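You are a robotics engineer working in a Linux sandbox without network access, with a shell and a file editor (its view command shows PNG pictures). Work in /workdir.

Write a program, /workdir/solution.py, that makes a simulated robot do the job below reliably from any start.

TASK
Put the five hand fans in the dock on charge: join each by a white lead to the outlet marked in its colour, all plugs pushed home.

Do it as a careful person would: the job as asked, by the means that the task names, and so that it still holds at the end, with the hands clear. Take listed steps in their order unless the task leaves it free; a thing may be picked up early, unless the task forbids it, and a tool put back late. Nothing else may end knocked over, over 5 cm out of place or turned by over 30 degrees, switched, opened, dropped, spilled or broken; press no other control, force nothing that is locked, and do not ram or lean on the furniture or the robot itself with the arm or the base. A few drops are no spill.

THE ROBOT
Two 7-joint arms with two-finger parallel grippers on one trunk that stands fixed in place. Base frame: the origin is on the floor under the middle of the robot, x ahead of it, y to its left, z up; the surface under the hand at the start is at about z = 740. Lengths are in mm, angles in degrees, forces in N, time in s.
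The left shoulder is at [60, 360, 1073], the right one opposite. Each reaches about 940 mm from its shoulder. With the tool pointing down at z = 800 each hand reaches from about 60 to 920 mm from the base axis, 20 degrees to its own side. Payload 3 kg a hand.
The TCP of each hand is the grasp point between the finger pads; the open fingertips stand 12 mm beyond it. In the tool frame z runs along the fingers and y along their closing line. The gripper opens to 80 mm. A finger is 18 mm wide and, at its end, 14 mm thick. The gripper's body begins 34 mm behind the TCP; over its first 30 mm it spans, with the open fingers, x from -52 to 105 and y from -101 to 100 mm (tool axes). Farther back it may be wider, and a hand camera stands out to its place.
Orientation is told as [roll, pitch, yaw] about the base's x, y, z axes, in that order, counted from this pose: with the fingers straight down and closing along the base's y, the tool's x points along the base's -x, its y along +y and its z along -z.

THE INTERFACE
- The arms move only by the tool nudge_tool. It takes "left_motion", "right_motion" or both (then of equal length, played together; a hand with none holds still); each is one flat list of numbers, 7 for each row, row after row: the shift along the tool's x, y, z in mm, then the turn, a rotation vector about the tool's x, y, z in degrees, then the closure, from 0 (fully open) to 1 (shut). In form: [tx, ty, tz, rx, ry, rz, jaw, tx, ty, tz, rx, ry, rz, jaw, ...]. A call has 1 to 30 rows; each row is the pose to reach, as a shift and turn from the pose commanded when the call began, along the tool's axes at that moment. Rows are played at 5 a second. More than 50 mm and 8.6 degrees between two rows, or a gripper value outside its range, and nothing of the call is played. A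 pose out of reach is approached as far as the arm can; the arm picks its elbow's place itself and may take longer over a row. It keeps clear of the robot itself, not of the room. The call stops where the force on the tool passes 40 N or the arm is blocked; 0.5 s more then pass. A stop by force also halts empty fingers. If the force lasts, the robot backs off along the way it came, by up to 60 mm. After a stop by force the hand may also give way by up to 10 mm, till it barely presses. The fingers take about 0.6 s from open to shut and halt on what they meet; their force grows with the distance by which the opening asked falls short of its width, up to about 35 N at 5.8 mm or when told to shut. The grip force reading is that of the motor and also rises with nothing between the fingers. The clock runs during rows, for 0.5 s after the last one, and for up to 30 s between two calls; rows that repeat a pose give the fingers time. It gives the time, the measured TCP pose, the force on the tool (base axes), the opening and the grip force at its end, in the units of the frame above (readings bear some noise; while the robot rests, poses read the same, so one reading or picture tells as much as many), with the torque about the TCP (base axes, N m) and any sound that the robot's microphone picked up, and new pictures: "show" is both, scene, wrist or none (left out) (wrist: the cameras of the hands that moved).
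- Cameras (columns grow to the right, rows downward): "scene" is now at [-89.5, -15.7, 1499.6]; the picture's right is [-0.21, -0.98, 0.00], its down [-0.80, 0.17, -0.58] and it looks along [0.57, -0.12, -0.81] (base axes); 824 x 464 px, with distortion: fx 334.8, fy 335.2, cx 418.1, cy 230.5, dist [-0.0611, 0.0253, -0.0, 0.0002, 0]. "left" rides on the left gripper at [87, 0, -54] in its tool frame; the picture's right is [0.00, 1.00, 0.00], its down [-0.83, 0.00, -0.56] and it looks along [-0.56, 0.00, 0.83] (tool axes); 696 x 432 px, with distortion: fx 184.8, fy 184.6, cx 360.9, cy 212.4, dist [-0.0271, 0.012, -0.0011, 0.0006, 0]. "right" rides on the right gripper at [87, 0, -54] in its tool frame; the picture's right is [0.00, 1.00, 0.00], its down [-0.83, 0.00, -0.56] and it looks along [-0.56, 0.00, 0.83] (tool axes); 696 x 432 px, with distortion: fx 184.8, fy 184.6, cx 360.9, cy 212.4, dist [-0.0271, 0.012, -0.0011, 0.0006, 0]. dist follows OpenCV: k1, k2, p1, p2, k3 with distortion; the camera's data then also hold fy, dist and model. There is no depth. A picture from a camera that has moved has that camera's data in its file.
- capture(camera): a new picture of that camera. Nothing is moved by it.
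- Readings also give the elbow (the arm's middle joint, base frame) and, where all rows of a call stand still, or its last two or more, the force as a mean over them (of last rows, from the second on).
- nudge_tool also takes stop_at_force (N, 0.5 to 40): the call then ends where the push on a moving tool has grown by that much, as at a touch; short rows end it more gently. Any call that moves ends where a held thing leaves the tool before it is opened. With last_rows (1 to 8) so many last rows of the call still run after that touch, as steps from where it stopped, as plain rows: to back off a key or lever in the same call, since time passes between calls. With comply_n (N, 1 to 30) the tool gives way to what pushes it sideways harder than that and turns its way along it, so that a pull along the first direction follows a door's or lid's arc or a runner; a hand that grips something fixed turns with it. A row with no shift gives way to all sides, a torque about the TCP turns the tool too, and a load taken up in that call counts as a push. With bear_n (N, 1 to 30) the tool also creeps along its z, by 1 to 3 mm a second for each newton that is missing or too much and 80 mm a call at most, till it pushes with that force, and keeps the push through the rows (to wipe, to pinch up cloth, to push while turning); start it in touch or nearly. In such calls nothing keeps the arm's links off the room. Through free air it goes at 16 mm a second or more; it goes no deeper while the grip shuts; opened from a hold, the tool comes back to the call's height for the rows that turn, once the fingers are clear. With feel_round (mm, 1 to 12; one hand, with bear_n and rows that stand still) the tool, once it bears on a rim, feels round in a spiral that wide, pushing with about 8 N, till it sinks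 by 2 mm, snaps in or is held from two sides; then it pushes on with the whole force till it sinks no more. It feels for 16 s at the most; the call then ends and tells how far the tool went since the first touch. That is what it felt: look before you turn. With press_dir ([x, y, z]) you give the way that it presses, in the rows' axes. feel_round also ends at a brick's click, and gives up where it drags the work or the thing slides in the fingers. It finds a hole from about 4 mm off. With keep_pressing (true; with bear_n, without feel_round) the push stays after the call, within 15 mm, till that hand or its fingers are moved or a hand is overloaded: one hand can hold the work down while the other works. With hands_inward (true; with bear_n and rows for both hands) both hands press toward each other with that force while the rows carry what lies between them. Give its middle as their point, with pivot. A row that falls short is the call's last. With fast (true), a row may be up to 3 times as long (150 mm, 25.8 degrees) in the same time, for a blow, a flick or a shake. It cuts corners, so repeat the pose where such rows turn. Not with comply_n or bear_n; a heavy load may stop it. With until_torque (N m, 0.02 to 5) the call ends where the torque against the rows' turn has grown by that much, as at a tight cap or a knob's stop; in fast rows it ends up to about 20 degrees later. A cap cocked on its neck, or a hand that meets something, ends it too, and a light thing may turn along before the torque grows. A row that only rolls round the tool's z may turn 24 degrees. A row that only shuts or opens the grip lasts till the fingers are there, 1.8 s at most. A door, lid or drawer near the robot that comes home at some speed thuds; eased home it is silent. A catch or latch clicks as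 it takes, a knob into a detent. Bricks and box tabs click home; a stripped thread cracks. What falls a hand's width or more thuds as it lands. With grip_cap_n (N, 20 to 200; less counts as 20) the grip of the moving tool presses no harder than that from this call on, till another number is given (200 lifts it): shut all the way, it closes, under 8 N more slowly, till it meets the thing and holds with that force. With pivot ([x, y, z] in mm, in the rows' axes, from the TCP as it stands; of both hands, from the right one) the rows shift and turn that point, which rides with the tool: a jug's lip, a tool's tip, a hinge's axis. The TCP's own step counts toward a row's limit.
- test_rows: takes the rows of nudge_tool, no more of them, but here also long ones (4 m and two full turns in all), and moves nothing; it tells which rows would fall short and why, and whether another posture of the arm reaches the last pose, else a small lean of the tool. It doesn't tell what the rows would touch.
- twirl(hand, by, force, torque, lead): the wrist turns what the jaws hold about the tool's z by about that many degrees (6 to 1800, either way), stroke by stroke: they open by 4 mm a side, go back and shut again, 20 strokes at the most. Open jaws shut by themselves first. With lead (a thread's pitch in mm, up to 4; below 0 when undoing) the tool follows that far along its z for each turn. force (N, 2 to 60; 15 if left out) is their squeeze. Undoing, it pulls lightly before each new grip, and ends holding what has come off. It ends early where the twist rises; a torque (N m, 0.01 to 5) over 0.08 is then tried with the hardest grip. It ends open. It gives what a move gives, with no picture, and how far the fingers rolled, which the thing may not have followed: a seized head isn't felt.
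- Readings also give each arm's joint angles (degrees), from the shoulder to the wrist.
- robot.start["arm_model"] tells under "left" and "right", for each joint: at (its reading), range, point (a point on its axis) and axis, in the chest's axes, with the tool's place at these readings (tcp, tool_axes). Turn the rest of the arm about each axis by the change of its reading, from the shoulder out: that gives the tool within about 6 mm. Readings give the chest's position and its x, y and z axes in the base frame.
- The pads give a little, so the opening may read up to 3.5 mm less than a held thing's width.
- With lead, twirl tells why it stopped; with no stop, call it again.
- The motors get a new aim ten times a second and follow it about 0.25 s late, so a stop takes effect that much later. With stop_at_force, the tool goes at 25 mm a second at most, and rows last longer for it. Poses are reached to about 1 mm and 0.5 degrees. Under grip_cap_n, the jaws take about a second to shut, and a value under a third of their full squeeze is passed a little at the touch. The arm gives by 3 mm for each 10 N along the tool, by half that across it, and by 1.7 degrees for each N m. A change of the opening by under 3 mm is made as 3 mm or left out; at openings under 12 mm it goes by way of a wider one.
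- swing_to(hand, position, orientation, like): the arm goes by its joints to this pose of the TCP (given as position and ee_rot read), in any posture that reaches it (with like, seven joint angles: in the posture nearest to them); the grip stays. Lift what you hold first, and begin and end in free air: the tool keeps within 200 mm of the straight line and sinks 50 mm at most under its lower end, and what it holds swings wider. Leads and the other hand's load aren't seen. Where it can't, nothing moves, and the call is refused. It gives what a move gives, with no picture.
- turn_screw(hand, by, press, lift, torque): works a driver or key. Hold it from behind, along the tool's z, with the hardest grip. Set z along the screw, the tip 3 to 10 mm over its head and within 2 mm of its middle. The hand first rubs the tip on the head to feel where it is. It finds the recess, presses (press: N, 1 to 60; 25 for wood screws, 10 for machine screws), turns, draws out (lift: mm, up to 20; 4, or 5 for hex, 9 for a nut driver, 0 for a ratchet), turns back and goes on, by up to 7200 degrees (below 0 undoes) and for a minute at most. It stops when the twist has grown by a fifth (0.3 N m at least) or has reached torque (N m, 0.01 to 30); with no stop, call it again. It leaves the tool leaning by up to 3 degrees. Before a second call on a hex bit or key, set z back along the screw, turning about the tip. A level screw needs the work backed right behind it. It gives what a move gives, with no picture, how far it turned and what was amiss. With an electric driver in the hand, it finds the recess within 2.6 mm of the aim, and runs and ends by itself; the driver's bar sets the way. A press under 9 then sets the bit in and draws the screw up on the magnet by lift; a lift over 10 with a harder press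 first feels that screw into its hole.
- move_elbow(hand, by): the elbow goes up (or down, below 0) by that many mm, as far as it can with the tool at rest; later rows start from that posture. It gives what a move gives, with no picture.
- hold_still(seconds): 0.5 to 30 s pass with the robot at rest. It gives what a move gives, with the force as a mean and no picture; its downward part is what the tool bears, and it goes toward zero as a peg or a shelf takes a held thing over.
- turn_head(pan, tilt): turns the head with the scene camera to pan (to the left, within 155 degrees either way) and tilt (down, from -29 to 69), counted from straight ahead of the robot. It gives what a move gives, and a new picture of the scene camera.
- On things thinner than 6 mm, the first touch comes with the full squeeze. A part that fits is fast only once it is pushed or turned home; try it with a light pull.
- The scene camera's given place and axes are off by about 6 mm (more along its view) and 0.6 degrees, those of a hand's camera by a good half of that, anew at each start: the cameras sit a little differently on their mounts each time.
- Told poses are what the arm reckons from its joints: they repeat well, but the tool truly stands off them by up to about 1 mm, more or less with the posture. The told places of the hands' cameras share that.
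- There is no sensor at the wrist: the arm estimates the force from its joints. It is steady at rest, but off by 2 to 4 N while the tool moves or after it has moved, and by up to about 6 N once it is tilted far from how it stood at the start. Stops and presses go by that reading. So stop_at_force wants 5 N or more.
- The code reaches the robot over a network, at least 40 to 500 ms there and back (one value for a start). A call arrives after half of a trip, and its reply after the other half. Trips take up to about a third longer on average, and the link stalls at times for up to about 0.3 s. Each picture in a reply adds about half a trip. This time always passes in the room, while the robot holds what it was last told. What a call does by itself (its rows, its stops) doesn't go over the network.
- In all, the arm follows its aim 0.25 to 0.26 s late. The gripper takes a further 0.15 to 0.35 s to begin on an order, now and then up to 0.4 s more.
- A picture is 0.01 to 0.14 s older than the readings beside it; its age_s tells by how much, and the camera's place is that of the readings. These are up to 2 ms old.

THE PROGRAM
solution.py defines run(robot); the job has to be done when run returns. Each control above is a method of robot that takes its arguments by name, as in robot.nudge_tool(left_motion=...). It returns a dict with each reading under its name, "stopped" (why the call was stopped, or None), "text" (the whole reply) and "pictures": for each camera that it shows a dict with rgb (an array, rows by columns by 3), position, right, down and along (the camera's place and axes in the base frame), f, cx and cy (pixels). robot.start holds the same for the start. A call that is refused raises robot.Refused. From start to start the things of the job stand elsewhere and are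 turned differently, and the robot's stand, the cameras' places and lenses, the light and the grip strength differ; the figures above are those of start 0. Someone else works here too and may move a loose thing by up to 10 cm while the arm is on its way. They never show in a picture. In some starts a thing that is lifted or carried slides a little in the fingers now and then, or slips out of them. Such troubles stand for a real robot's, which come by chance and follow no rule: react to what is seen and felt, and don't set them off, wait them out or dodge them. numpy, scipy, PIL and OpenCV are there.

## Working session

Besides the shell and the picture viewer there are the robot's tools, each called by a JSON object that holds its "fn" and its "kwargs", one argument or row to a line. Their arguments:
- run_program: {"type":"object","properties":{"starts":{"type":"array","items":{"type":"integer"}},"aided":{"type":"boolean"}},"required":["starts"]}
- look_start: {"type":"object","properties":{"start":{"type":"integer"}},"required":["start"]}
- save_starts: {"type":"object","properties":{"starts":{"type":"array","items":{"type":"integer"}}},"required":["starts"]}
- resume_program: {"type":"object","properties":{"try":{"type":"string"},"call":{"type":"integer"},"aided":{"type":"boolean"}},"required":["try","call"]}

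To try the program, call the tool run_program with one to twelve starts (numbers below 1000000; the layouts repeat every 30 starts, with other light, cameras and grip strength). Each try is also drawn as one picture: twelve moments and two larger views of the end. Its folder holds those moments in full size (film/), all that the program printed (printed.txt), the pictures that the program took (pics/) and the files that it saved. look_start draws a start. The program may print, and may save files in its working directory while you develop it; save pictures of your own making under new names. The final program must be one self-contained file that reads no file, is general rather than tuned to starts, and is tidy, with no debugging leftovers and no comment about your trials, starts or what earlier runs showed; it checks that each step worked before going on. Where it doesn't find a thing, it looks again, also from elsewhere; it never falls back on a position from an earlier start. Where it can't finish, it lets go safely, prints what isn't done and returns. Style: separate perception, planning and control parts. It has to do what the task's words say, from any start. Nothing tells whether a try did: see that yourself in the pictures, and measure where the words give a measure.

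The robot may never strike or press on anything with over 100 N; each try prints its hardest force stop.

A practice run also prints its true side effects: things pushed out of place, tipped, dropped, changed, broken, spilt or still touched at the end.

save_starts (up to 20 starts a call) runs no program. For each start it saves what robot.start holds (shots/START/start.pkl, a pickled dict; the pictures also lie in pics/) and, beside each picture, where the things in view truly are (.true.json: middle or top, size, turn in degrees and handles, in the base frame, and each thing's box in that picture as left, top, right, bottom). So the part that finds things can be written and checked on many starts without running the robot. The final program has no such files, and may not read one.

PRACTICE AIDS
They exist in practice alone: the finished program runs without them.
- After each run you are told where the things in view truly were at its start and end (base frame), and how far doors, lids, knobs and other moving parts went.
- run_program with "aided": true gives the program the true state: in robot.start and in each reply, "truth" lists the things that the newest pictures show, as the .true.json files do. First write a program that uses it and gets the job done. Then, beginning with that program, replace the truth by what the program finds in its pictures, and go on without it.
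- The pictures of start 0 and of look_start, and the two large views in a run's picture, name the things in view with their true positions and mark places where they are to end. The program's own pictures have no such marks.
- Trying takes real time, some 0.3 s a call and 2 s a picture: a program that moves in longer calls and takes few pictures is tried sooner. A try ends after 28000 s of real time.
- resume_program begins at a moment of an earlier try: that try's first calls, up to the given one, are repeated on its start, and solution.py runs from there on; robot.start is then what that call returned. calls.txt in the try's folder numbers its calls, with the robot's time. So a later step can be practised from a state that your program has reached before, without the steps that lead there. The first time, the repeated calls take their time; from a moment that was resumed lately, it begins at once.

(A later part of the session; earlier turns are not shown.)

```bash
cd /workdir && wc -l src/*.py && cat build.py && cat dbg.py 2>/dev/null || cat src/dbg.py
```

```text
  148 src/a_base.py
   78 src/b_view.py
  165 src/c_dock.py
  195 src/d_plug.py
  220 src/e_table.py
  257 src/f_plan.py
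  125 src/g_ctl.py
  410 src/h_job.py
 1598 total
## mid-air two-handed grasp TRIED AND DROPPED (block pushes cord, plug swings, low contrast)
## PLAN (single arm per plug, lead by lead, small plug first)
 calibrate wrist cams on hub labels/rims (multi view); survey from above; pair plugs by orientation-lifted Dijkstra + memory;
 tilted grasp a=45 if collision-free else RELAY (vertical grasp, lay in clear spot, regrasp); topple on-edge plugs with finger sweep; pivot on hub wall for 3 middle fans (a>=57);
 measure in hand; insert (direct, then feel_round, wiggle), 'snap' = ok, push on to ~20 N; watch 'pop'. Middle lead first (hand body hits hub plugs). lib1.py = two-arm motion helper (Two, ori)
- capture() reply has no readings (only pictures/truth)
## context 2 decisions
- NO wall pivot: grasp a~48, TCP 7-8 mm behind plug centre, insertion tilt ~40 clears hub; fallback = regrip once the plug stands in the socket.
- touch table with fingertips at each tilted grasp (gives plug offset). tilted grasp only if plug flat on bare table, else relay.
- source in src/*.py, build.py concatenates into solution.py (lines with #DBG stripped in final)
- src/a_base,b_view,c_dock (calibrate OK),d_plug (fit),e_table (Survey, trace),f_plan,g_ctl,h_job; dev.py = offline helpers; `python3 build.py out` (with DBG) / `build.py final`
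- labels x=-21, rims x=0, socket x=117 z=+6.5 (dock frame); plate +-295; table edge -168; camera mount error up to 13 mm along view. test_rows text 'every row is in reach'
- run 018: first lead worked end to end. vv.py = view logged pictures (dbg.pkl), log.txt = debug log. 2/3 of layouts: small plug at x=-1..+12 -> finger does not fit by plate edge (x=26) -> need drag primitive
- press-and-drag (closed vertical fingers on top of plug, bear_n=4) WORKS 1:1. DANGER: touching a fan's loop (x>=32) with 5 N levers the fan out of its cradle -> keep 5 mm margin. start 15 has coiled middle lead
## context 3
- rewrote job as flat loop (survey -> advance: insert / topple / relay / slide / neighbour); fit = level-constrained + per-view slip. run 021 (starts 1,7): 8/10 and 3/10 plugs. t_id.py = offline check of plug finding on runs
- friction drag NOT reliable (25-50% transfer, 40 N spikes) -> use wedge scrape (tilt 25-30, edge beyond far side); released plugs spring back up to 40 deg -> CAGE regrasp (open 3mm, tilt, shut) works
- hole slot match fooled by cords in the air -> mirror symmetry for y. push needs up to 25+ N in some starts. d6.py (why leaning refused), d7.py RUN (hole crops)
import glob,sys,re
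final='final' in sys.argv
src=''.join(open(f).read() for f in sorted(glob.glob('/workdir/src/*.py')))
if final: src=''.join(l for l in src.splitlines(True) if '#DBG' not in l)
else: src+=open('/workdir/dbg.py').read()
open('/workdir/solution.py' if 'out' in sys.argv or final else '/workdir/sol_dev.py','w').write(src)

import pickle as _pk, sys as _sys, time as _tm
np.set_printoptions(precision=1,suppress=True,linewidth=200)
_D={'views':[],'surveys':[],'plugs':[],'t':0,'n':0}
_F=open('log.txt','w') if __name__!='sol_dev' else _sys.stdout
def debug(*a):
    print(f"[{_D['t']:.0f}]",*[round(float(x),2) if isinstance(x,(float,np.floating)) else x for x in a],file=_F,flush=True)
def debug_reply(arm,r):
    _D['t']=r['t']
    ex=[l for l in r['text'].split('\n') if not l.startswith(('left_','right_','chest','head','t:','stops so','pictures','left joints','right joints')) and 'joints allow' not in l and 'changed by as much as was asked' not in l]
    if ex: debug('   !',' | '.join(ex)[:150])
def debug_view(arm,r,v):
    p=dict(r['pictures'][arm.hand]); p['rgb']=cv2.imencode('.png',p['rgb'])[1]
    v.no=len(_D['views']); v.truth=r.get('truth'); _D['views'].append(dict(pic=p,hand=arm.hand,tool=(v.tool.p,v.tool.R),opening=v.opening,mount=arm.mount,truth=r.get('truth'),t=_D['t']))
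def _cmp(views,p):
    T=[x for v in views for x in (v.truth or []) if 'plug' in x['name']]
    s=f"{p.shape.name[0]}{p.pose.p.round()} h{heading(p.axis):.0f} r{p.roll:.0f} p{p.pitch:.0f} s{p.score:.2f}"
    if T:
        x=min(T,key=lambda x:np.linalg.norm(x['centre']-p.pose.p)); e=x['centre']-p.pose.p
        s+=f" e{p.pose.local(x['centre'])} tilt{x['tilt']}" if x['name'][0]==p.shape.name[0] and np.linalg.norm(e)<9 else ' FALSE'
    return s
def debug_survey(arm,S):
    d=S.dock; _D['surveys'].append(dict(views=[v.no for v in S.views],dock=(d.frame.p,d.frame.R,d.outlets,d.sockets,d.outlet_of_fan),t=_D['t']))
    odd=[s for p in S.plugs for s in [_cmp(S.views,p)] if 'FALSE' in s or p.score<.6 or p.roll>10 or abs(p.pitch)>3]
    debug('survey',len(_D['surveys'])-1,[v.no for v in S.views],len(S.plugs),'plugs;',' / '.join(odd))
def debug_plug(tag,v,p):
    _D['plugs'].append((tag,v.no,p.shape.name,p.pose.p.copy(),p.pose.R.copy(),p.score)); debug(tag,v.no,_cmp([v],p))
def debug_leads(J):
    f=lambda p:'-' if p is None else '%d,%d'%tuple(J.working.dock.frame.local(p.pose.p)[:2])
    debug('  leads',*[f"{'*' if l is J.lead else ''}[{f(l.small)} {f(l.large)} d{l.doubt:.0f}{'' if l.cord is None else 'c'}]" for l in J.leads])
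def debug_after(J,arm):
    v=arm.look(); debug('after',v.no)
def debug_final(J):
    arm=J.working; arm.opening=0
    for y in (-170,-55,55,170):
        v=J.look_from(arm,camera_station(arm.dock.frame.apply((-90,y,130)),arm.dock.yaw,10))
    debug('final',v.no)
def debug_end(robot):
    _pk.dump(_D,open('dbg.pkl','wb'))
```

```bash
cd /workdir && cat src/a_base.py src/b_view.py src/c_dock.py
```

```text
"""Put five hand fans on charge: join each to the outlet of its colour with a white lead.

Parts: shapes of things, perception, planning, control, and the job itself.
Lengths are in mm, angles in degrees, forces in N; points are in the base frame.
"""
import copy
import itertools
import re
from dataclasses import dataclass, replace
from functools import cached_property, lru_cache

import cv2
import numpy as np
from scipy import ndimage, sparse
from scipy.linalg import block_diag
from scipy.optimize import least_squares, linear_sum_assignment
from scipy.sparse.csgraph import dijkstra
from scipy.spatial.transform import Rotation


# ============================================================================
# Geometry and the shapes of things
# ============================================================================

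UP = np.array([0.0, 0.0, 1.0])
SIDE = {"left": 1, "right": -1}
TOOL_DOWN = np.diag([-1.0, 1.0, -1.0])
CAMERA_IN_TOOL = np.array([87.0, 0.0, -54.0])
CAMERA_DOWN_TILT = -34.0     # tool tilt at which the wrist camera looks straight down
FULL_OPENING = 80.0

# The dock's frame: origin on top of the hub at its middle outlet, x toward the fans, y along the rows.
ROW = np.arange(2, -3, -1)
OUTLET_PITCH, FAN_PITCH = 45.0, 110.0
HUB_HEIGHT, PLATE_HEIGHT = 34.0, 8.0
LABEL_X, LABEL_SIZE = -21.0, (13.0, 33.0)
RIM_SIZE = (6.2, 13.6)
SOCKET_X, SOCKET_Z, SOCKET_SIZE = 117.0, 6.5, (3.3, 9.0)
# Boxes round the hub, the plate, and each fan's loop, handle, cradle and head.
DOCK_BOXES = [((-29, -120, -HUB_HEIGHT), (28, 120, 1)), ((26, -296, -HUB_HEIGHT), (240, 296, PLATE_HEIGHT - HUB_HEIGHT))]
DOCK_BOXES += [((x0, k * FAN_PITCH - half, -HUB_HEIGHT), (x1, k * FAN_PITCH + half, top)) for k in ROW
               for x0, x1, half, top in ((29, 52, 17, 4), (50, 130, 18, 9), (54, 81, 27, -7), (127, 226, 52, 17))]
CORD_LENGTH, CORD_RADIUS = 350.0, 2.0


def rounded_bar(start, end, width, thickness, radius):
    angles = np.radians(np.arange(15, 360, 30))
    y = np.sign(np.cos(angles)) * (width / 2 - radius) + 1.03 * radius * np.cos(angles)
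    z = np.sign(np.sin(angles)) * (thickness / 2 - radius) + 1.03 * radius * np.sin(angles)
    return np.array([(x, a, b) for x in (start, end) for a, b in zip(y, z)])


@dataclass(frozen=True)
class PlugShape:
    """Length, width and thickness of the metal tip and of the body; length and width of the cord's sleeve."""
    name: str
    tip: tuple
    body: tuple
    sleeve: tuple

    @property
    def length(self):
        return self.tip[0] + self.body[0] + self.sleeve[0]

    @cached_property
    def parts(self):
        """Corners of tip, body and sleeve in the plug's frame: x toward the tip, y across its width."""
        front = self.length / 2
        neck, back = front - self.tip[0], self.sleeve[0] - front
        return [rounded_bar(neck, front, *self.tip[1:], 0.6), rounded_bar(back, neck, *self.body[1:], 1.8),
                rounded_bar(-front, back, self.sleeve[1], self.sleeve[1], self.sleeve[1] / 2)]


LARGE = PlugShape("large", (9.0, 12.0, 4.5), (28.0, 17.0, 9.0), (9.0, 7.0))
SMALL = PlugShape("small", (7.0, 8.3, 2.5), (24.0, 13.0, 7.5), (9.0, 6.0))


def vec(*values):
    return np.array(values, float)


def unit(v):
    return np.asarray(v, float) / np.linalg.norm(v)


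def turn(*rotvec):
    return Rotation.from_rotvec(rotvec, degrees=True).as_matrix()


def rotvec_of(matrix):
    return Rotation.from_matrix(matrix).as_rotvec(degrees=True)


def wrap(angle):
    return (angle + 180.0) % 360.0 - 180.0


def heading(v):
    return np.degrees(np.arctan2(v[1], v[0]))


def direction(angle):
    return vec(np.cos(np.radians(angle)), np.sin(np.radians(angle)), 0.0)


def box_corners(low, high):
    return np.array(list(itertools.product(*zip(low, high))), float)


def tool_axes(yaw=0.0, tilt=0.0, roll=0.0):
    """Fingers down, then swung forward by tilt (the camera's side goes low), sideways by roll, and turned by yaw."""
    return Rotation.from_euler("yxz", (-tilt, roll, yaw), degrees=True).as_matrix() @ TOOL_DOWN


@dataclass
class Pose:
    p: np.ndarray
    R: np.ndarray

    def apply(self, points):
        return self.p + np.asarray(points, float) @ self.R.T

    def local(self, points):
        return (np.asarray(points, float) - self.p) @ self.R

    def __matmul__(self, other):
        return Pose(self.apply(other.p), self.R @ other.R)

    def inverse(self):
        return Pose(-self.p @ self.R, self.R.T)

    def shifted(self, shift):
        return Pose(self.p + shift, self.R)

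    def nudged(self, change):
        """Shifted by change[:3] along, and turned by change[3:] about, its own axes."""
        return Pose(self.apply(change[:3]), self.R @ turn(*change[3:]))


def finger_hulls(opening):
    """Convex pieces of both fingers, in tool axes."""
    sections = [(12, 9, 0, 14), (-4, 9, 0, 15), (-16, 11, 4, 27), (-34, 13, 6, 34)]
    hulls = []
    for side in (1, -1):
        rings = [[(sx * x, side * (opening / 2 + y), z) for sx in (1, -1) for y in (inner, outer)]
                 for z, x, inner, outer in sections]
        hulls += [np.array(a + b, float) for a, b in zip(rings, rings[1:])]
    return hulls


# ============================================================================
# Perception: pictures
# ============================================================================

class View:
    """A picture with its camera's pose (axes right, down, along) and the state of the hand that took it."""

    def __init__(self, picture, mount=np.zeros(6), tool=None, opening=None):
        self.rgb = picture["rgb"].astype(np.float32)
        self.whiteness = cv2.GaussianBlur(np.log(self.rgb.min(2) + 30), (0, 0), 0.5)
        u, _, vt = np.linalg.svd(np.column_stack([picture["right"], picture["down"], picture["along"]]))
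        self.told = Pose(np.array(picture["position"], float), u @ vt)
        self.camera = self.told.nudged(mount)
        self.focal = vec(picture["f"], picture.get("fy", picture["f"]))
        self.centre = vec(picture["cx"], picture["cy"])
        self.dist = np.array(picture.get("dist", np.zeros(5)), float)
        self.tool, self.opening = tool, opening
        self.clear = np.ones(self.rgb.shape[:2], np.float32)
        self.clear[[0, 1, -2, -1]] = self.clear[:, [0, 1, -2, -1]] = 0
        if tool is not None:
            self._mask_hand()

    def _mask_hand(self):
        hidden = np.zeros(self.clear.shape, np.uint8)
        for hull in finger_hulls(self.opening):
            cv2.fillConvexPoly(hidden, cv2.convexHull(self.project(self.tool.apply(hull)).astype(np.int32)), 1)
        rim = self.project(self.tool.apply([(24, y, -34) for y in np.linspace(-102, 102, 15)]))
        hidden[int(rim[:, 1].min()):] = 1
        self.clear[cv2.dilate(hidden, np.ones((9, 9), np.uint8)) > 0] = 0

    def without(self, boxes):
        """This view with what these boxes (each as its eight corners) cover marked as hidden."""
        view = copy.copy(self)
        view.clear = self.clear.copy()
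        for corners in boxes:
            rim = (corners[:, None, None] + (corners - corners[:, None])[:, :, None]
                   * np.linspace(0, 1, 12)[:, None]).reshape(-1, 3)
            rim = rim[self.camera.local(rim)[:, 2] > 0.25 * np.linalg.norm(rim - self.camera.p, axis=1)]
            if len(rim) > 2:
                cv2.fillConvexPoly(view.clear, cv2.convexHull(self.project(rim).astype(np.int32)), 0)
        return view

    def project(self, points, camera=None):
        local = (camera or self.camera).local(points)
        depth = np.maximum(local[..., 2], 1e-3)
        x, y = np.clip(local[..., 0] / depth, -3, 3), np.clip(local[..., 1] / depth, -3, 3)
        k1, k2, p1, p2, k3 = self.dist
        r2 = x * x + y * y
        k = 1 + r2 * (k1 + r2 * (k2 + r2 * k3))
        return self.centre + self.focal * np.stack([x * k + 2 * p1 * x * y + p2 * (r2 + 2 * x * x),
                                                    y * k + 2 * p2 * x * y + p1 * (r2 + 2 * y * y)], -1)

    def sample(self, points, image=None, smooth=cv2.INTER_LINEAR):
        """The picture's (or another image's) values where these points appear."""
        pixels = self.project(points).astype(np.float32)
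        grid = pixels if pixels.ndim == 3 else pixels.reshape(1, -1, 2)
        values = cv2.remap(self.rgb if image is None else image, grid, None, smooth)
        return values if pixels.ndim == 3 else values[0]

    def sees(self, points):
        return self.sample(points, self.clear) > 0.99


def plane_grid(frame, xs, ys, z=0.0):
    """Points of a frame's plane z, as an image with x along the rows and y along the columns."""
    x, y = np.meshgrid(xs, ys, indexing="ij")
    return frame.apply(np.stack([x, y, np.full(x.shape, z)], -1))


def peak(score):
    """Place of a map's maximum, to a fraction of a cell, or None if it lies on the border."""
    i, j = np.unravel_index(np.argmax(score), score.shape)
    if not (0 < i < score.shape[0] - 1 and 0 < j < score.shape[1] - 1):
        return None
    shift = lambda a, b, c: 0.5 * (a - c) / min(a - 2 * b + c, -1e-9)
    return vec(i + shift(*score[i - 1:i + 2, j]), j + shift(*score[i, j - 1:j + 2]))


# ============================================================================
# Perception: the dock
# ============================================================================

@dataclass
class Dock:
    frame: Pose
    outlets: np.ndarray = None      # the holes' mouths, in the order of ROW
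    sockets: np.ndarray = None
    outlet_of_fan: list = None

    @property
    def table(self):
        return self.frame.p[2] - HUB_HEIGHT

    @property
    def yaw(self):
        return heading(self.frame.R[:, 0])


def row_points(x, pitch, z=0.0):
    return np.array([(x, k * pitch, z) for k in ROW])


def locate_dock(view, table):
    """The dock's rough frame from afar and a score: a dark hub with five labels, five fans on a light plate."""
    step, margin = 3.0, 100
    xs, ys = np.arange(0, 1150, step), np.arange(-750, 750, step)
    base = Pose(vec(0, 0, table + HUB_HEIGHT), np.eye(3))
    shades = np.log(view.rgb + 20)
    layers = {z: view.sample(plane_grid(base, xs, ys, z), shades) for z in (0.0, SOCKET_Z, PLATE_HEIGHT - HUB_HEIGHT)}
    best = (-np.inf, None)
    for yaw in range(-45, 46, 3):
        def look(x, ys_, z=0.0):
            cells = np.rint(np.array([(x, y, 0) for y in ys_]) @ turn(0, 0, yaw).T / step).astype(int) + margin
            return np.array([layers[z][i:i + len(xs) - 2 * margin, j:j + len(ys) - 2 * margin] for i, j, _ in cells])
        between = ROW[1:] + 0.5
        plate = look(85, between * FAN_PITCH, PLATE_HEIGHT - HUB_HEIGHT)
        handles = look(100, ROW * FAN_PITCH, SOCKET_Z)
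        light = plate.min(axis=(0, 3))
        hub = look(3, between * OUTLET_PITCH).mean(axis=(0, 3))
        labels = np.sort(look(LABEL_X, ROW * OUTLET_PITCH).mean(3), axis=0)[:2].mean(0)
        gaps = look(LABEL_X, between * OUTLET_PITCH).mean(axis=(0, 3))
        colourful = np.ptp(handles - plate.mean(0), axis=3).mean(0)
        score = np.minimum(light - hub, 1.0) + 2 * (labels - gaps) + 3 * colourful
        i, j = np.unravel_index(np.argmax(score), score.shape)
        if score[i, j] > best[0]:
            best = (score[i, j], Pose(vec(xs[i + margin], ys[j + margin], base.p[2]), turn(0, 0, yaw)))
    return best[1], best[0]


def locate_labels(view, rough):
    """The dock's frame from one close picture of the hub's row of labels, and their least colour contrast."""
    xs, ys = np.arange(-70.0, 36.0), np.arange(-160.0, 161.0)
    best = (-np.inf, rough)
    for yaw in np.arange(-7.0, 7.5):
        frame = rough.nudged(vec(0, 0, 0, 0, 0, yaw))
        patch = view.sample(plane_grid(frame, xs, ys))
        inner = cv2.blur(patch, (33, 13))
        around = (cv2.blur(patch, (43, 21)) * 43 * 21 - inner * 33 * 13) / (43 * 21 - 33 * 13)
        contrast = np.linalg.norm(inner - around, axis=2)
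        row = np.array([contrast[:, 110 + int(k * OUTLET_PITCH):211 + int(k * OUTLET_PITCH)] for k in ROW])
        score = row.mean(0) + row.min(0)
        i, j = np.unravel_index(np.argmax(score), score.shape)
        if score[i, j] > best[0]:
            best = (score[i, j], frame.nudged(vec(xs[i] - LABEL_X, ys[110 + j], 0, 0, 0, 0)))
    return best[1], best[0] / 2


def match_outline(view, frame, centre, size, kind, reach):
    """Where a level rectangle near centre appears: (pixel, contrast), or None.

    kind is "patch" (a colour of its own), "slot" (darker than around) or "rim" (a light line)."""
    step, width = 0.25, 0.7
    half = [np.arange(-n, n + 1) * step for n in np.ceil((vec(*size) / 2 + 3 * width) / step)]
    x, y = np.meshgrid(np.abs(half[0]) - size[0] / 2, np.abs(half[1]) - size[1] / 2, indexing="ij")
    d = np.maximum(x, y) / width
    kernel = ((1 - d * d) if kind == "rim" else d) * np.exp(-d * d / 2)
    kernel = np.where(kernel > 0, kernel / kernel[kernel > 0].sum(), -kernel / kernel[kernel < 0].sum())
    n = int(reach / step)
    spans = [np.arange(-(len(h) // 2) - n, len(h) // 2 + n + 1) * step for h in half]
    grid = plane_grid(frame, centre[0] + spans[0], centre[1] + spans[1], centre[2])
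    if not view.sees(grid[::4, ::4]).all():
        return None
    response = cv2.filter2D(view.sample(grid, smooth=cv2.INTER_CUBIC), -1, kernel.astype(np.float32))
    response = response[len(half[0]) // 2:, len(half[1]) // 2:][:2 * n + 1, :2 * n + 1]
    score = np.linalg.norm(response, axis=2) if kind == "patch" else response.mean(2)
    cell = peak(score)
    if cell is None or score.max() < 10:
        return None
    return view.project(frame.apply(centre + np.append((cell - n) * step, 0))), float(score.max())


def find_middle(view, frame, xs, half_width):
    """The y, in this frame, about which the picture of a strip of its plane is most nearly its own mirror image."""
    step, reach = 0.25, 12
    n = int(half_width / step)
    patch = view.sample(plane_grid(frame, np.arange(*xs, 0.5), np.arange(-n - reach, n + reach + 1) * step))
    misfit = []
    for k in range(2 * reach + 1):
        slope = np.gradient(cv2.GaussianBlur(patch[:, k:k + 2 * n + 1], (0, 0), 1.5), axis=1)
        misfit.append((slope * slope[:, ::-1]).sum())
    return (np.argmin(misfit) - reach) * step


def calibrate(views, rough):
    """Fit the camera's mount and the dock together to several pictures of one wrist camera.

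    Returns (mount, dock), or None where the pictures don't agree on one."""
    marks = [(LABEL_SIZE, "patch")] * 5 + [(RIM_SIZE, "rim")] * 5 + [(SOCKET_SIZE, "slot")] * 5
    nominal = np.vstack([row_points(LABEL_X, OUTLET_PITCH), row_points(0, OUTLET_PITCH, 0.3),
                         row_points(SOCKET_X, FAN_PITCH, SOCKET_Z)])
    spread = np.concatenate([[2.5, 2.5, 7, 0.25, 0.25, 0.25], [20, 20, 1.5, 3], [0.5, 0.8, 0.4] * 5,
                             [0.3] * 3 * len(views)])

    def unpack(x):
        points = nominal.copy()
        points[10:] += x[10:25].reshape(5, 3)
        cameras = [v.told.nudged(x[:6]).shifted(d) for v, d in zip(views, x[25:].reshape(-1, 3))]
        return rough.nudged(vec(*x[6:9], 0, 0, x[9])), points, cameras

    def misfit(x, found):
        frame, points, cameras = unpack(x)
        pixels = [v.project(frame.apply(points), camera) for v, camera in zip(views, cameras)]
        return np.concatenate([(pixels[i][k] - pixel) / 0.15 for i, k, pixel in found] + [x / spread])

    x = np.zeros(len(spread))
    for n_views, n_marks, reach in ((1, 5, 12), (len(views), 5, 9), (len(views), 5, 5), (len(views), 15, 3),
                                    (len(views), 15, 2.5)):
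        frame, points, cameras = unpack(x)
        found = []
        for i, view in enumerate(views[:n_views]):
            view.camera = cameras[i]
            for k in range(n_marks):
                steep = unit(view.camera.p - frame.apply(points[k]))[2] > 0.4
                match = steep and match_outline(view, frame, points[k], *marks[k], reach + 2 * (k >= 10))
                if match:
                    found.append((i, k, match[0]))
        if len(found) < 3:
            return None
        fit = least_squares(misfit, x, args=(found,), loss="soft_l1", x_scale=spread, max_nfev=40)
        x = fit.x
    errors = np.linalg.norm(fit.fun[:2 * len(found)].reshape(-1, 2), axis=1) * 0.15
    if (errors < 0.5).sum() < 7 * len(views):
        return None
    frame, points, cameras = unpack(x)
    for view, camera in zip(views, cameras):
        view.camera = camera
    return x[:6], Dock(frame, frame.apply(points[5:10]), frame.apply(points[10:]), match_colours(views, frame))


def match_colours(views, frame):
    """For each fan, the outlet whose label has its hue."""
    def hues(centres, half_size):
        result = []
        for centre in centres:
            points = frame.apply(centre + box_corners(-half_size, half_size))
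            colour = np.median(np.vstack([v.sample(points)[v.sees(points)] for v in views]), axis=0)
            result.append(unit(np.log(colour + 10) - np.log(colour + 10).mean()))
        return np.array(result)
    fans = hues(row_points(90, FAN_PITCH, SOCKET_Z), vec(10, 6, 0))
    labels = hues(row_points(LABEL_X, OUTLET_PITCH), vec(2, 8, 0))
    return list(linear_sum_assignment(-fans @ labels.T)[1])
```

```bash
cd /workdir && cat src/d_plug.py src/e_table.py
```

```text
# ============================================================================
# Perception: plugs
# ============================================================================

@dataclass(eq=False)
class Plug:
    shape: PlugShape
    pose: Pose
    score: float = 0.0

    @property
    def axis(self):
        return self.pose.R[:, 0]

    @property
    def roll(self):
        """0 when it lies flat, 90 when it stands on its edge."""
        return np.degrees(np.arctan2(abs(self.pose.R[2, 1]), abs(self.pose.R[2, 2])))

    @property
    def pitch(self):
        return np.degrees(np.arcsin(self.axis[2]))

    @property
    def lowest(self):
        return self.pose.apply(np.vstack(self.shape.parts))[:, 2].min()

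    @property
    def tail(self):
        return self.pose.p - self.axis * self.shape.length / 2

    def spine(self, n=9):
        return self.pose.p + np.outer(np.linspace(-0.5, 0.5, n) * self.shape.length, self.axis)


SHADED_SHARE = 0.45   # of the body's lower half, which is too dark to count


def silhouette(view, shape, pose):
    """Points of the plug's outline in this picture (plug frame), their outward normals there, and their parts."""
    parts, toward = np.array(shape.parts), unit(pose.local(view.camera.p))
    if abs(toward[2]) > 0.5:        # the metal's flanks mirror the surroundings; only its broad face is light
        parts[0, :, 2] = np.sign(toward[2]) * shape.tip[2] / 2
    parts[1] -= SHADED_SHARE * np.outer(np.minimum(parts[1, :, 1:] @ pose.R[2, 1:], 0), pose.R[2] * (0, 1, 1))
    pixels = view.project(pose.apply(parts))
    rings = [cv2.convexHull(p.astype(np.float32), returnPoints=False)[:, 0] for p in pixels]
    borders = []
    for p, ring in zip(pixels, rings):
        edges = np.roll(p[ring], -1, 0) - p[ring]
        lengths = np.linalg.norm(edges, axis=1) + 1e-9
        borders.append((p[ring], edges[:, ::-1] * (1, -1) / lengths[:, None], lengths))
    result = []
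    for part, (ring, (corners, normals, lengths)) in enumerate(zip(rings, borders)):
        ends = np.cumsum(lengths)
        along = (np.arange(24) + 0.5) * ends[-1] / 24 if part != 1 else (np.arange(56) + 0.5) * ends[-1] / 56
        edge = np.searchsorted(ends, along)
        share = ((ends[edge] - along) / lengths[edge])[:, None]
        a, b = ring[edge], np.roll(ring, -1)[edge]
        points = parts[part][a] * share + parts[part][b] * (1 - share)
        places = pixels[part][a] * share + pixels[part][b] * (1 - share)
        keep = points[:, 0] > 0.5 - shape.length / 2
        for other, (corners_, normals_, _) in enumerate(borders):
            if other != part:
                keep &= (places @ normals_.T - (corners_ * normals_).sum(1)).max(1) > 0.7
        result.append((points[keep], normals[edge][keep], np.full(keep.sum(), part)))
    return [np.concatenate(column) for column in zip(*result)]


def find_edges(view, pixels, normals, reach, either_way=False):
    """Along each normal, the offset of the step from light to dark, and its height."""
    steps = np.arange(-reach - 1, reach + 1.01, 0.5)
    grid = (pixels[:, None] + normals[:, None] * steps[:, None]).astype(np.float32)
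    profile = cv2.remap(view.whiteness, grid, None, cv2.INTER_LINEAR)
    visible = cv2.remap(view.clear, grid[:, len(steps) // 2, None], None, cv2.INTER_LINEAR)[:, 0] > 0.99
    drop = profile[:, :-4] - profile[:, 4:]
    drop = np.abs(drop) if either_way else drop
    steps = steps[2:-2]
    i = np.clip(np.argmax(drop * np.exp(-0.5 * (steps / reach) ** 2), axis=1), 1, len(steps) - 2)
    a, b, c = (drop[np.arange(len(i)), i + k] for k in (-1, 0, 1))
    return steps[i] + np.clip(0.25 * (a - c) / np.minimum(a - 2 * b + c, -1e-6), -0.5, 0.5), b, visible


EDGE_BIAS = 0.35     # pixels by which blur makes a white thing look larger


def fit_plug(views, shape, pose, prior, reaches=(4, 3, 2, 2, 1.5), either_way=False):
    """Move a plug till its outline lies on the edges in all pictures; prior(pose) gives further residuals.

    Each picture may be off by about a pixel against the others."""
    probes, count = np.eye(6) * 0.1, len(views)
    slips, score = np.zeros((count, 2)), 0.0
    damping = np.diag([0.1, 0.1, 0.1, 0.002, 0.005, 0.005] + [0.0] * 2 * count)
    for reach in reaches:
        moved = [pose] + [pose.nudged(d) for d in probes]
        rest = np.array([prior(m) for m in moved])
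        rows = [block_diag((rest[1:] - rest[0]).T / 0.1, np.eye(2 * count) / 0.6)]
        wanted, marks = [-rest[0], -slips.ravel() / 0.6], []
        for view, slip, own in zip(views, slips, np.eye(count)):
            points, normals, parts = silhouette(view, shape, pose)
            pixels = view.project(np.array([m.apply(points) for m in moved])) + slip
            offset, height, visible = find_edges(view, pixels[0], normals, reach, either_way)
            offset -= EDGE_BIAS
            quality = np.clip(height / (0.25 if either_way else 0.6), 0, 1) * visible
            weight = quality * np.where(parts == 1, 1.0, 0.6) / np.sqrt(1 + (offset / (0.35 * reach)) ** 2) / 1.2
            slopes = np.hstack([((pixels[1:] - pixels[0]) * normals).sum(2).T / 0.1, np.kron(own, normals)])
            rows.append(slopes * weight[:, None])
            wanted.append(offset * weight)
            marks.append(np.column_stack([quality * np.exp(-0.5 * (offset / 0.7) ** 2), parts])[visible])
        marks = np.vstack(marks)
        if len(marks) < 25:
            return Plug(shape, pose, 0.0)
        score = sum(share * marks[marks[:, 1] == part, 0].sum() / max((marks[:, 1] == part).sum(), 3)
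                    for part, share in enumerate((0.2, 0.6, 0.2)))
        a, b = np.vstack(rows), np.concatenate(wanted)
        change = np.linalg.solve(a.T @ a + damping, a.T @ b)
        pose, slips = pose.nudged(change[:6]), slips + change[6:].reshape(-1, 2)
    return Plug(shape, pose, score)


def rate_filling(views, plug):
    """Lower a plug's score by the share of its body that doesn't look light."""
    (length, width, thickness), start = plug.shape.body, plug.shape.sleeve[0] - plug.shape.length / 2
    inside = plug.pose.apply([(start + x, y * (width / 2 - 2.5), z * (thickness / 2 - 2.5))
                              for x in np.linspace(3, length - 3, 6) for y in (-1, 0, 1) for z in (-1, 1)])
    around = plug.pose.p + 24 * np.array([direction(a) for a in range(0, 360, 15)])
    light = []
    for view in views:
        levels = view.sample(inside, view.whiteness)[view.sees(inside)]
        if len(levels):
            ground = np.percentile(view.sample(around, view.whiteness), 25)
            light.append(levels > 0.5 * (ground + np.percentile(levels, 75)))
    plug.score *= np.concatenate(light).mean() ** 2 if light else 0.0
    return plug


def keeping_level(start, firmness=1.0):
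    """Prior for a plug that may slide and swing about the vertical, but keeps its height and its lean."""
    return lambda pose: firmness * np.append((pose.p[2] - start.p[2]) / 0.15, (pose.R[2] - start.R[2]) / 0.005)


def lying(shape, place, yaw, height, on_edge=False):
    return Pose(vec(place[0], place[1], height + shape.body[1 if on_edge else 2] / 2),
                turn(0, 0, yaw) @ turn(90 * on_edge, 0, 0))


def best_views(views, place, count=3):
    """The pictures that show this place best: near, from above, and not hidden by the hand."""
    around = place + box_corners((-14, -14, 0), (14, 14, 0))
    def cost(view):
        ray = view.camera.p - place
        return np.linalg.norm(ray) ** 2 / max(ray[2], 1.0) + 400 * (1 - view.sees(around).mean())
    ranked = sorted((v for v in views if v.sees(around).any()), key=cost)
    return [v for v in ranked[:count] if cost(v) < 2.2 * cost(ranked[0])]


def refit(views, plug, reaches, firmness=1.0):
    return rate_filling(views, fit_plug(views, plug.shape, plug.pose, keeping_level(plug.pose, firmness), reaches))


def best_of(plugs):
    return max(plugs, key=lambda plug: plug.score)


def identify_plug(views, place, yaw, height):
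    """The plug that best explains the pictures near this place, pointing along yaw or against it.

    It is taken to rest level at this height, flat or on edge, unless another pose fits clearly better."""
    views = best_views(views, vec(place[0], place[1], height))
    if not views:
        return None
    tries = [refit(views, Plug(shape, lying(shape, place, yaw + flip, height + 0.5, on_edge)), (4, 3, 2))
             for shape in (LARGE, SMALL) for flip in (0, 180) for on_edge in (False, True)]
    merit = lambda plug: plug.score - 0.08 * (plug.roll > 45)
    tries.sort(key=merit, reverse=True)
    level = refit(views, tries[0], (1.5, 1.5))
    if level.score < 0.75:
        level = max((refit(views, Plug(t.shape, t.pose.shifted(turn(0, 0, yaw) @ shift)), (2, 1.5, 1.5))
                     for t in tries[:3] for shift in ((0, 0, 0), (4, 0, 0), (-4, 0, 0), (0, 2.5, 0), (0, -2.5, 0))),
                    key=merit)
    if level.score > 0.75 or len(views) < 2:
        return level
    free = best_of(refit(views, t, (4, 3, 2, 2, 1.5), 0.03) for t in tries[:2] + [level])
    return free if free.score > level.score + 0.13 else level


def plug_in_fingers(view, expected):
    """The held plug as the hand's own camera shows it, near the pose that is expected."""
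    def prior(pose):
        offset = expected.pose.local(pose.p)
        return np.concatenate([offset / (20, 1.5, 0.4), rotvec_of(expected.pose.R.T @ pose.R) / (0.5, 1.5, 4)])
    tries = [fit_plug([view], expected.shape, expected.pose.nudged(vec(shift, 0, 0, 0, 0, 0)), prior,
                      (3, 2, 1.5, 1.5), either_way=True) for shift in (0, -3, 3, -6, 6, -9, 9)]
    return max(tries, key=lambda plug: plug.score - 0.005 * np.linalg.norm(plug.pose.p - expected.pose.p))


# ============================================================================
# Perception: the leads on the table
# ============================================================================

STEPS = np.array([(3, 0), (3, 1), (2, 1), (2, 2), (1, 2), (1, 3)])
STEPS = np.vstack([STEPS @ np.linalg.matrix_power([[0, 1], [-1, 0]], k) for k in range(4)])
STEP_ANGLES = np.degrees(np.arctan2(STEPS[:, 1], STEPS[:, 0]))


def oriented(profile, angle, radius):
    """A filter kernel from a profile(along, across), in cells."""
    x, y = np.mgrid[-radius:radius + 1, -radius:radius + 1]
    c, s, _ = direction(angle)
    return profile(c * x + s * y, c * y - s * x).astype(np.float32)


def cord_profile(along, across):
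    kernel = (1 - (across / 1.3) ** 2) * np.exp(-0.5 * (across / 1.3) ** 2 - 0.5 * (along / 2.0) ** 2)
    return np.where(kernel > 0, kernel / kernel[kernel > 0].sum(), -kernel / kernel[kernel < 0].sum())


def plug_profile(along, across):
    body = (abs(along) < 6.5) & (abs(across) < 2.3)
    flanks = (abs(along) < 9) & (abs(across) > 5.5) & (abs(across) < 7.5)
    beyond = (abs(along) > 11.5) & (abs(along) < 14) & (abs(across) > 1.5) & (abs(across) < 5)
    return body / body.sum() - 0.35 * flanks / flanks.sum() - 0.35 * beyond / beyond.sum()


class Survey:
    """What some pictures from above show on the table: white cells, the run of cords, and the plugs."""
    CELL = 2.0
    WELL_SEEN = 450.0       # the cost (distance times slant) up to which a view is trusted to show every plug
    XS, YS = np.arange(-280.0, 300.0, CELL), np.arange(-640.0, 640.0, CELL)

    def __init__(self, views, dock, boxes=DOCK_BOXES):
        self.dock, self.boxes = dock, boxes
        self.views = [view.without([dock.frame.apply(box_corners(*box)) for box in boxes]) for view in views]
        grid = plane_grid(dock.frame, self.XS, self.YS, CORD_RADIUS + 1 - HUB_HEIGHT)
        self.cost = np.full(grid.shape[:2], np.inf)
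        self.white = np.zeros(grid.shape[:2], np.float32)
        self.colour = np.zeros(grid.shape, np.float32)
        self.ridge = np.zeros((len(STEPS) // 2,) + grid.shape[:2], np.float32)
        seeds = []
        for view in self.views:
            seeds += self._add(view, grid)
        self.known = np.isfinite(self.cost)
        self.plugs = self._identify(seeds)

    def _add(self, view, grid):
        ray = view.camera.p - grid
        slant = np.linalg.norm(ray, axis=2) / ray[..., 2]
        valid = view.sees(grid) & (slant < 2.2)
        level = np.where(valid, view.sample(grid, view.whiteness), 9).astype(np.float32)
        ground = cv2.morphologyEx(level, cv2.MORPH_OPEN, np.ones((21, 21), np.uint8))
        white = np.clip((level - ground - 0.25) / 0.5, 0, 1) * valid
        inside = cv2.distanceTransform(valid.astype(np.uint8), cv2.DIST_L2, 3)
        cost = np.where(valid, slant ** 2 * ray[..., 2] + 60 * np.maximum(5 - inside, 0), np.inf)
        better = cost < self.cost
        self.cost[better], self.white[better] = cost[better], white[better]
        self.colour[better] = view.sample(grid)[better]
        for k, ridge in enumerate(self.ridge):
            ridge[better] = cv2.filter2D(white, -1, oriented(cord_profile, STEP_ANGLES[k], 5))[better]
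        angles = np.arange(0, 180, 15)
        match = np.array([cv2.filter2D(white, -1, oriented(plug_profile, a, 15)) for a in angles])
        top = match.max(0)
        cells = np.argwhere((top > 0.62) & (top == ndimage.maximum_filter(top, 9)))
        return [(cost[i, j], i, j, angles[np.argmax(match[:, i, j])]) for i, j in cells]

    def _identify(self, seeds):
        found, tried = [], []
        for cost, i, j, angle in sorted(seeds):
            place = self.place((i, j))
            settled = any(p.score > 0.6 and np.linalg.norm(p.spine(7)[1:-1] - place, axis=1).min() < 11 for p in found)
            poor = cost > min(1.6 * self.cost[i, j], self.WELL_SEEN + 150)
            if settled or poor or any(np.linalg.norm(place - t) < 3 for t in tried):
                continue
            tried.append(place)
            plug = identify_plug(self.views, place, self.dock.yaw + angle, self.dock.table)
            if plug and plug.score > 0.38:
                found.append(plug)
        plugs = []
        for plug in sorted(found, key=lambda p: -p.score):
            if all(np.linalg.norm(plug.spine(7)[2:-2, None] - p.spine(7)[1:-1], axis=2).min() > 7 for p in plugs):
                plugs.append(plug)
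        return plugs

    def place(self, cells):
        cells = np.asarray(cells)
        return self.dock.frame.apply(np.stack([self.XS[cells[..., 0]], self.YS[cells[..., 1]],
                                               np.full(cells.shape[:-1], CORD_RADIUS - HUB_HEIGHT)], -1))

    def cell(self, points):
        local = self.dock.frame.local(points)
        return tuple(np.clip(np.rint((local[..., k] - axis[0]) / self.CELL), 0, len(axis) - 1).astype(int)
                     for k, axis in enumerate((self.XS, self.YS)))

    def shows_well(self, point):
        return self.cost[self.cell(point)] < self.WELL_SEEN

    def front_edge(self):
        """The table's near edge, as x in the dock's frame: the first marked change of colour toward the robot."""
        shades = np.log(self.colour + 20)
        bare = self.known & (self.white < 0.1)
        rows = [i for i, x in enumerate(self.XS) if x < -90 and bare[i].sum() > 60]
        profile = np.array([np.median(shades[i][bare[i]], axis=0) for i in rows])
        change = np.linalg.norm(profile[4:] - profile[:-4], axis=1)
        marked = (change > 0.35 * change.max()) & (change == ndimage.maximum_filter(change, 9))
        return self.XS[rows[2 + np.flatnonzero(marked)[-1]]]

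    @cached_property
    def _network(self):
        """A graph of (cell, heading) in which steps along a cord are cheap and bends and gaps are dear."""
        passable = cv2.dilate((self.white > 0.4).astype(np.uint8), np.ones((5, 5), np.uint8))
        passable[:4] = passable[-4:] = passable[:, :4] = passable[:, -4:] = 0
        cells = np.argwhere(passable)
        number = np.full(passable.shape, -1)
        number[tuple(cells.T)] = np.arange(len(cells))
        sources, targets, costs, n = [], [], [], len(STEPS)
        for k, step in enumerate(STEPS):
            start = np.flatnonzero(number[tuple((cells + step).T)] >= 0)
            trail = [tuple((cells[start] + np.rint(step * share).astype(int)).T) for share in (0.5, 1.0)]
            lack = np.mean([1 - np.clip(self.ridge[k % (n // 2)][t] / 0.6, 0, 1) for t in trail], axis=0)
            gap = np.mean([1 - self.white[t] for t in trail], axis=0)
            cost = np.linalg.norm(step) * self.CELL * (0.1 + lack ** 2 + 4 * gap ** 2)
            for bend in range(-2, 3):
                sources.append(start * n + (k + bend) % n)
                targets.append(number[trail[1]] * n + k)
                costs.append(cost + 0.8 * bend ** 2 + 0.5 * (abs(bend) > 1))
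        graph = sparse.csr_matrix((np.concatenate(costs), (np.concatenate(sources), np.concatenate(targets))),
                                  shape=(len(cells) * n,) * 2)
        return cells, graph

    def _nodes(self, plug, sign):
        cells, _ = self._network
        near = np.flatnonzero(np.linalg.norm((self.place(cells) - plug.tail)[:, :2], axis=1) < 3.5)
        ways = np.flatnonzero(abs(wrap(STEP_ANGLES + self.dock.yaw - heading(sign * plug.axis))) < 25)
        return (near[:, None] * len(STEPS) + ways).ravel()

    def trace(self, plug, others):
        """For each other plug, (doubt, points) of the best run of cord from this plug to it."""
        cells, graph = self._network
        sources = self._nodes(plug, -1)
        runs = [(np.inf, None)] * len(others)
        if len(sources):
            cost, before, _ = dijkstra(graph, indices=sources, min_only=True, return_predecessors=True, limit=400)
            for k, other in enumerate(others):
                ends = self._nodes(other, 1)
                if len(ends) and np.isfinite(cost[ends].min()):
                    path = [ends[np.argmin(cost[ends])]]
                    while before[path[-1]] >= 0:
                        path.append(before[path[-1]])
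                    points = self.place(cells[np.array(path[::-1]) // len(STEPS)])
                    length = np.linalg.norm(np.diff(points, axis=0), axis=1).sum()
                    runs[k] = (cost[path[0]] - 0.1 * length + 0.5 * abs(length - CORD_LENGTH), points)
        return runs


@dataclass(eq=False)
class Lead:
    """A lead's plugs, as far as they lie on the table, and the run of its cord where it could be followed."""
    small: Plug = None
    large: Plug = None
    cord: np.ndarray = None
    doubt: float = 0.0
    socket: np.ndarray = None       # where its small plug is home, once it is

    def plug(self, shape):
        return self.small if shape is SMALL else self.large

    @property
    def plugs(self):
        return [plug for plug in (self.small, self.large) if plug]


def apart(a, b, limit=np.inf):
    """How unlike two plugs lie."""
    if not (a and b):
        return limit
    return min(np.linalg.norm(a.pose.p - b.pose.p) + 0.2 * abs(wrap(heading(a.axis) - heading(b.axis))), limit)


def unlike(a, b):
    return apart(a.small, b.small, 100) + apart(a.large, b.large, 100)


def pair_plugs(survey, earlier):
    """Group the plugs into leads: by the run of the cords, by lying side by side, and by the earlier grouping.

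    Plugs that were seen earlier and lie where this survey shows little are kept."""
    plugs = survey.plugs + [old for lead in earlier for old in lead.plugs if not survey.shows_well(old.pose.p)
                            and all(np.linalg.norm(old.pose.p - p.pose.p) > 16 for p in survey.plugs)]
    smalls, larges = ([p for p in plugs if p.shape is shape] for shape in (SMALL, LARGE))
    starts = [Lead(small) for small in smalls] + [Lead(socket=old.socket) for old in earlier if old.socket is not None]
    runs = [survey.trace(small, larges) for small in smalls]
    cost = np.full((len(starts) + len(larges),) * 2, 60.0)
    cost[len(starts):, len(larges):] = 0
    for (i, start), (j, large) in itertools.product(enumerate(starts), enumerate(larges)):
        if start.small:
            beside = start.small.pose.local(large.pose.p)
            hints = [0.3 * unlike(Lead(start.small, large), old) for old in earlier]
            hints.append(5 + 2 * np.hypot(beside[0], abs(beside[1]) - 38)
                         + 60 * np.linalg.norm(start.small.axis - large.axis))
            cost[i, j] = 0.7 * min(runs[i][j][0], 130) + min(60, *hints) + 40 * (1.5 - start.small.score - large.score)
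        else:
            cost[i, j] = 30 + 100 * max(0.75 - large.score, 0) + 200 * (
                np.linalg.norm(large.tail - start.socket) > CORD_LENGTH + 40)
            for old in earlier:
                mine = old.socket is start.socket
                cost[i, j] += 0.2 * apart(large, old.large, 200) if mine else 60 * (apart(large, old.large) < 10)
    leads = []
    for i, j in zip(*linear_sum_assignment(cost)):
        lead = starts[i] if i < len(starts) else Lead()
        lead.large, lead.doubt = larges[j] if j < len(larges) else None, cost[i, j]
        if lead.small and lead.large and runs[i][j][0] < 100:
            lead.cord = runs[i][j][1]
        if lead.socket is not None or sum(plug.score for plug in lead.plugs) > 0.58:
            leads.append(lead)
    return leads
```

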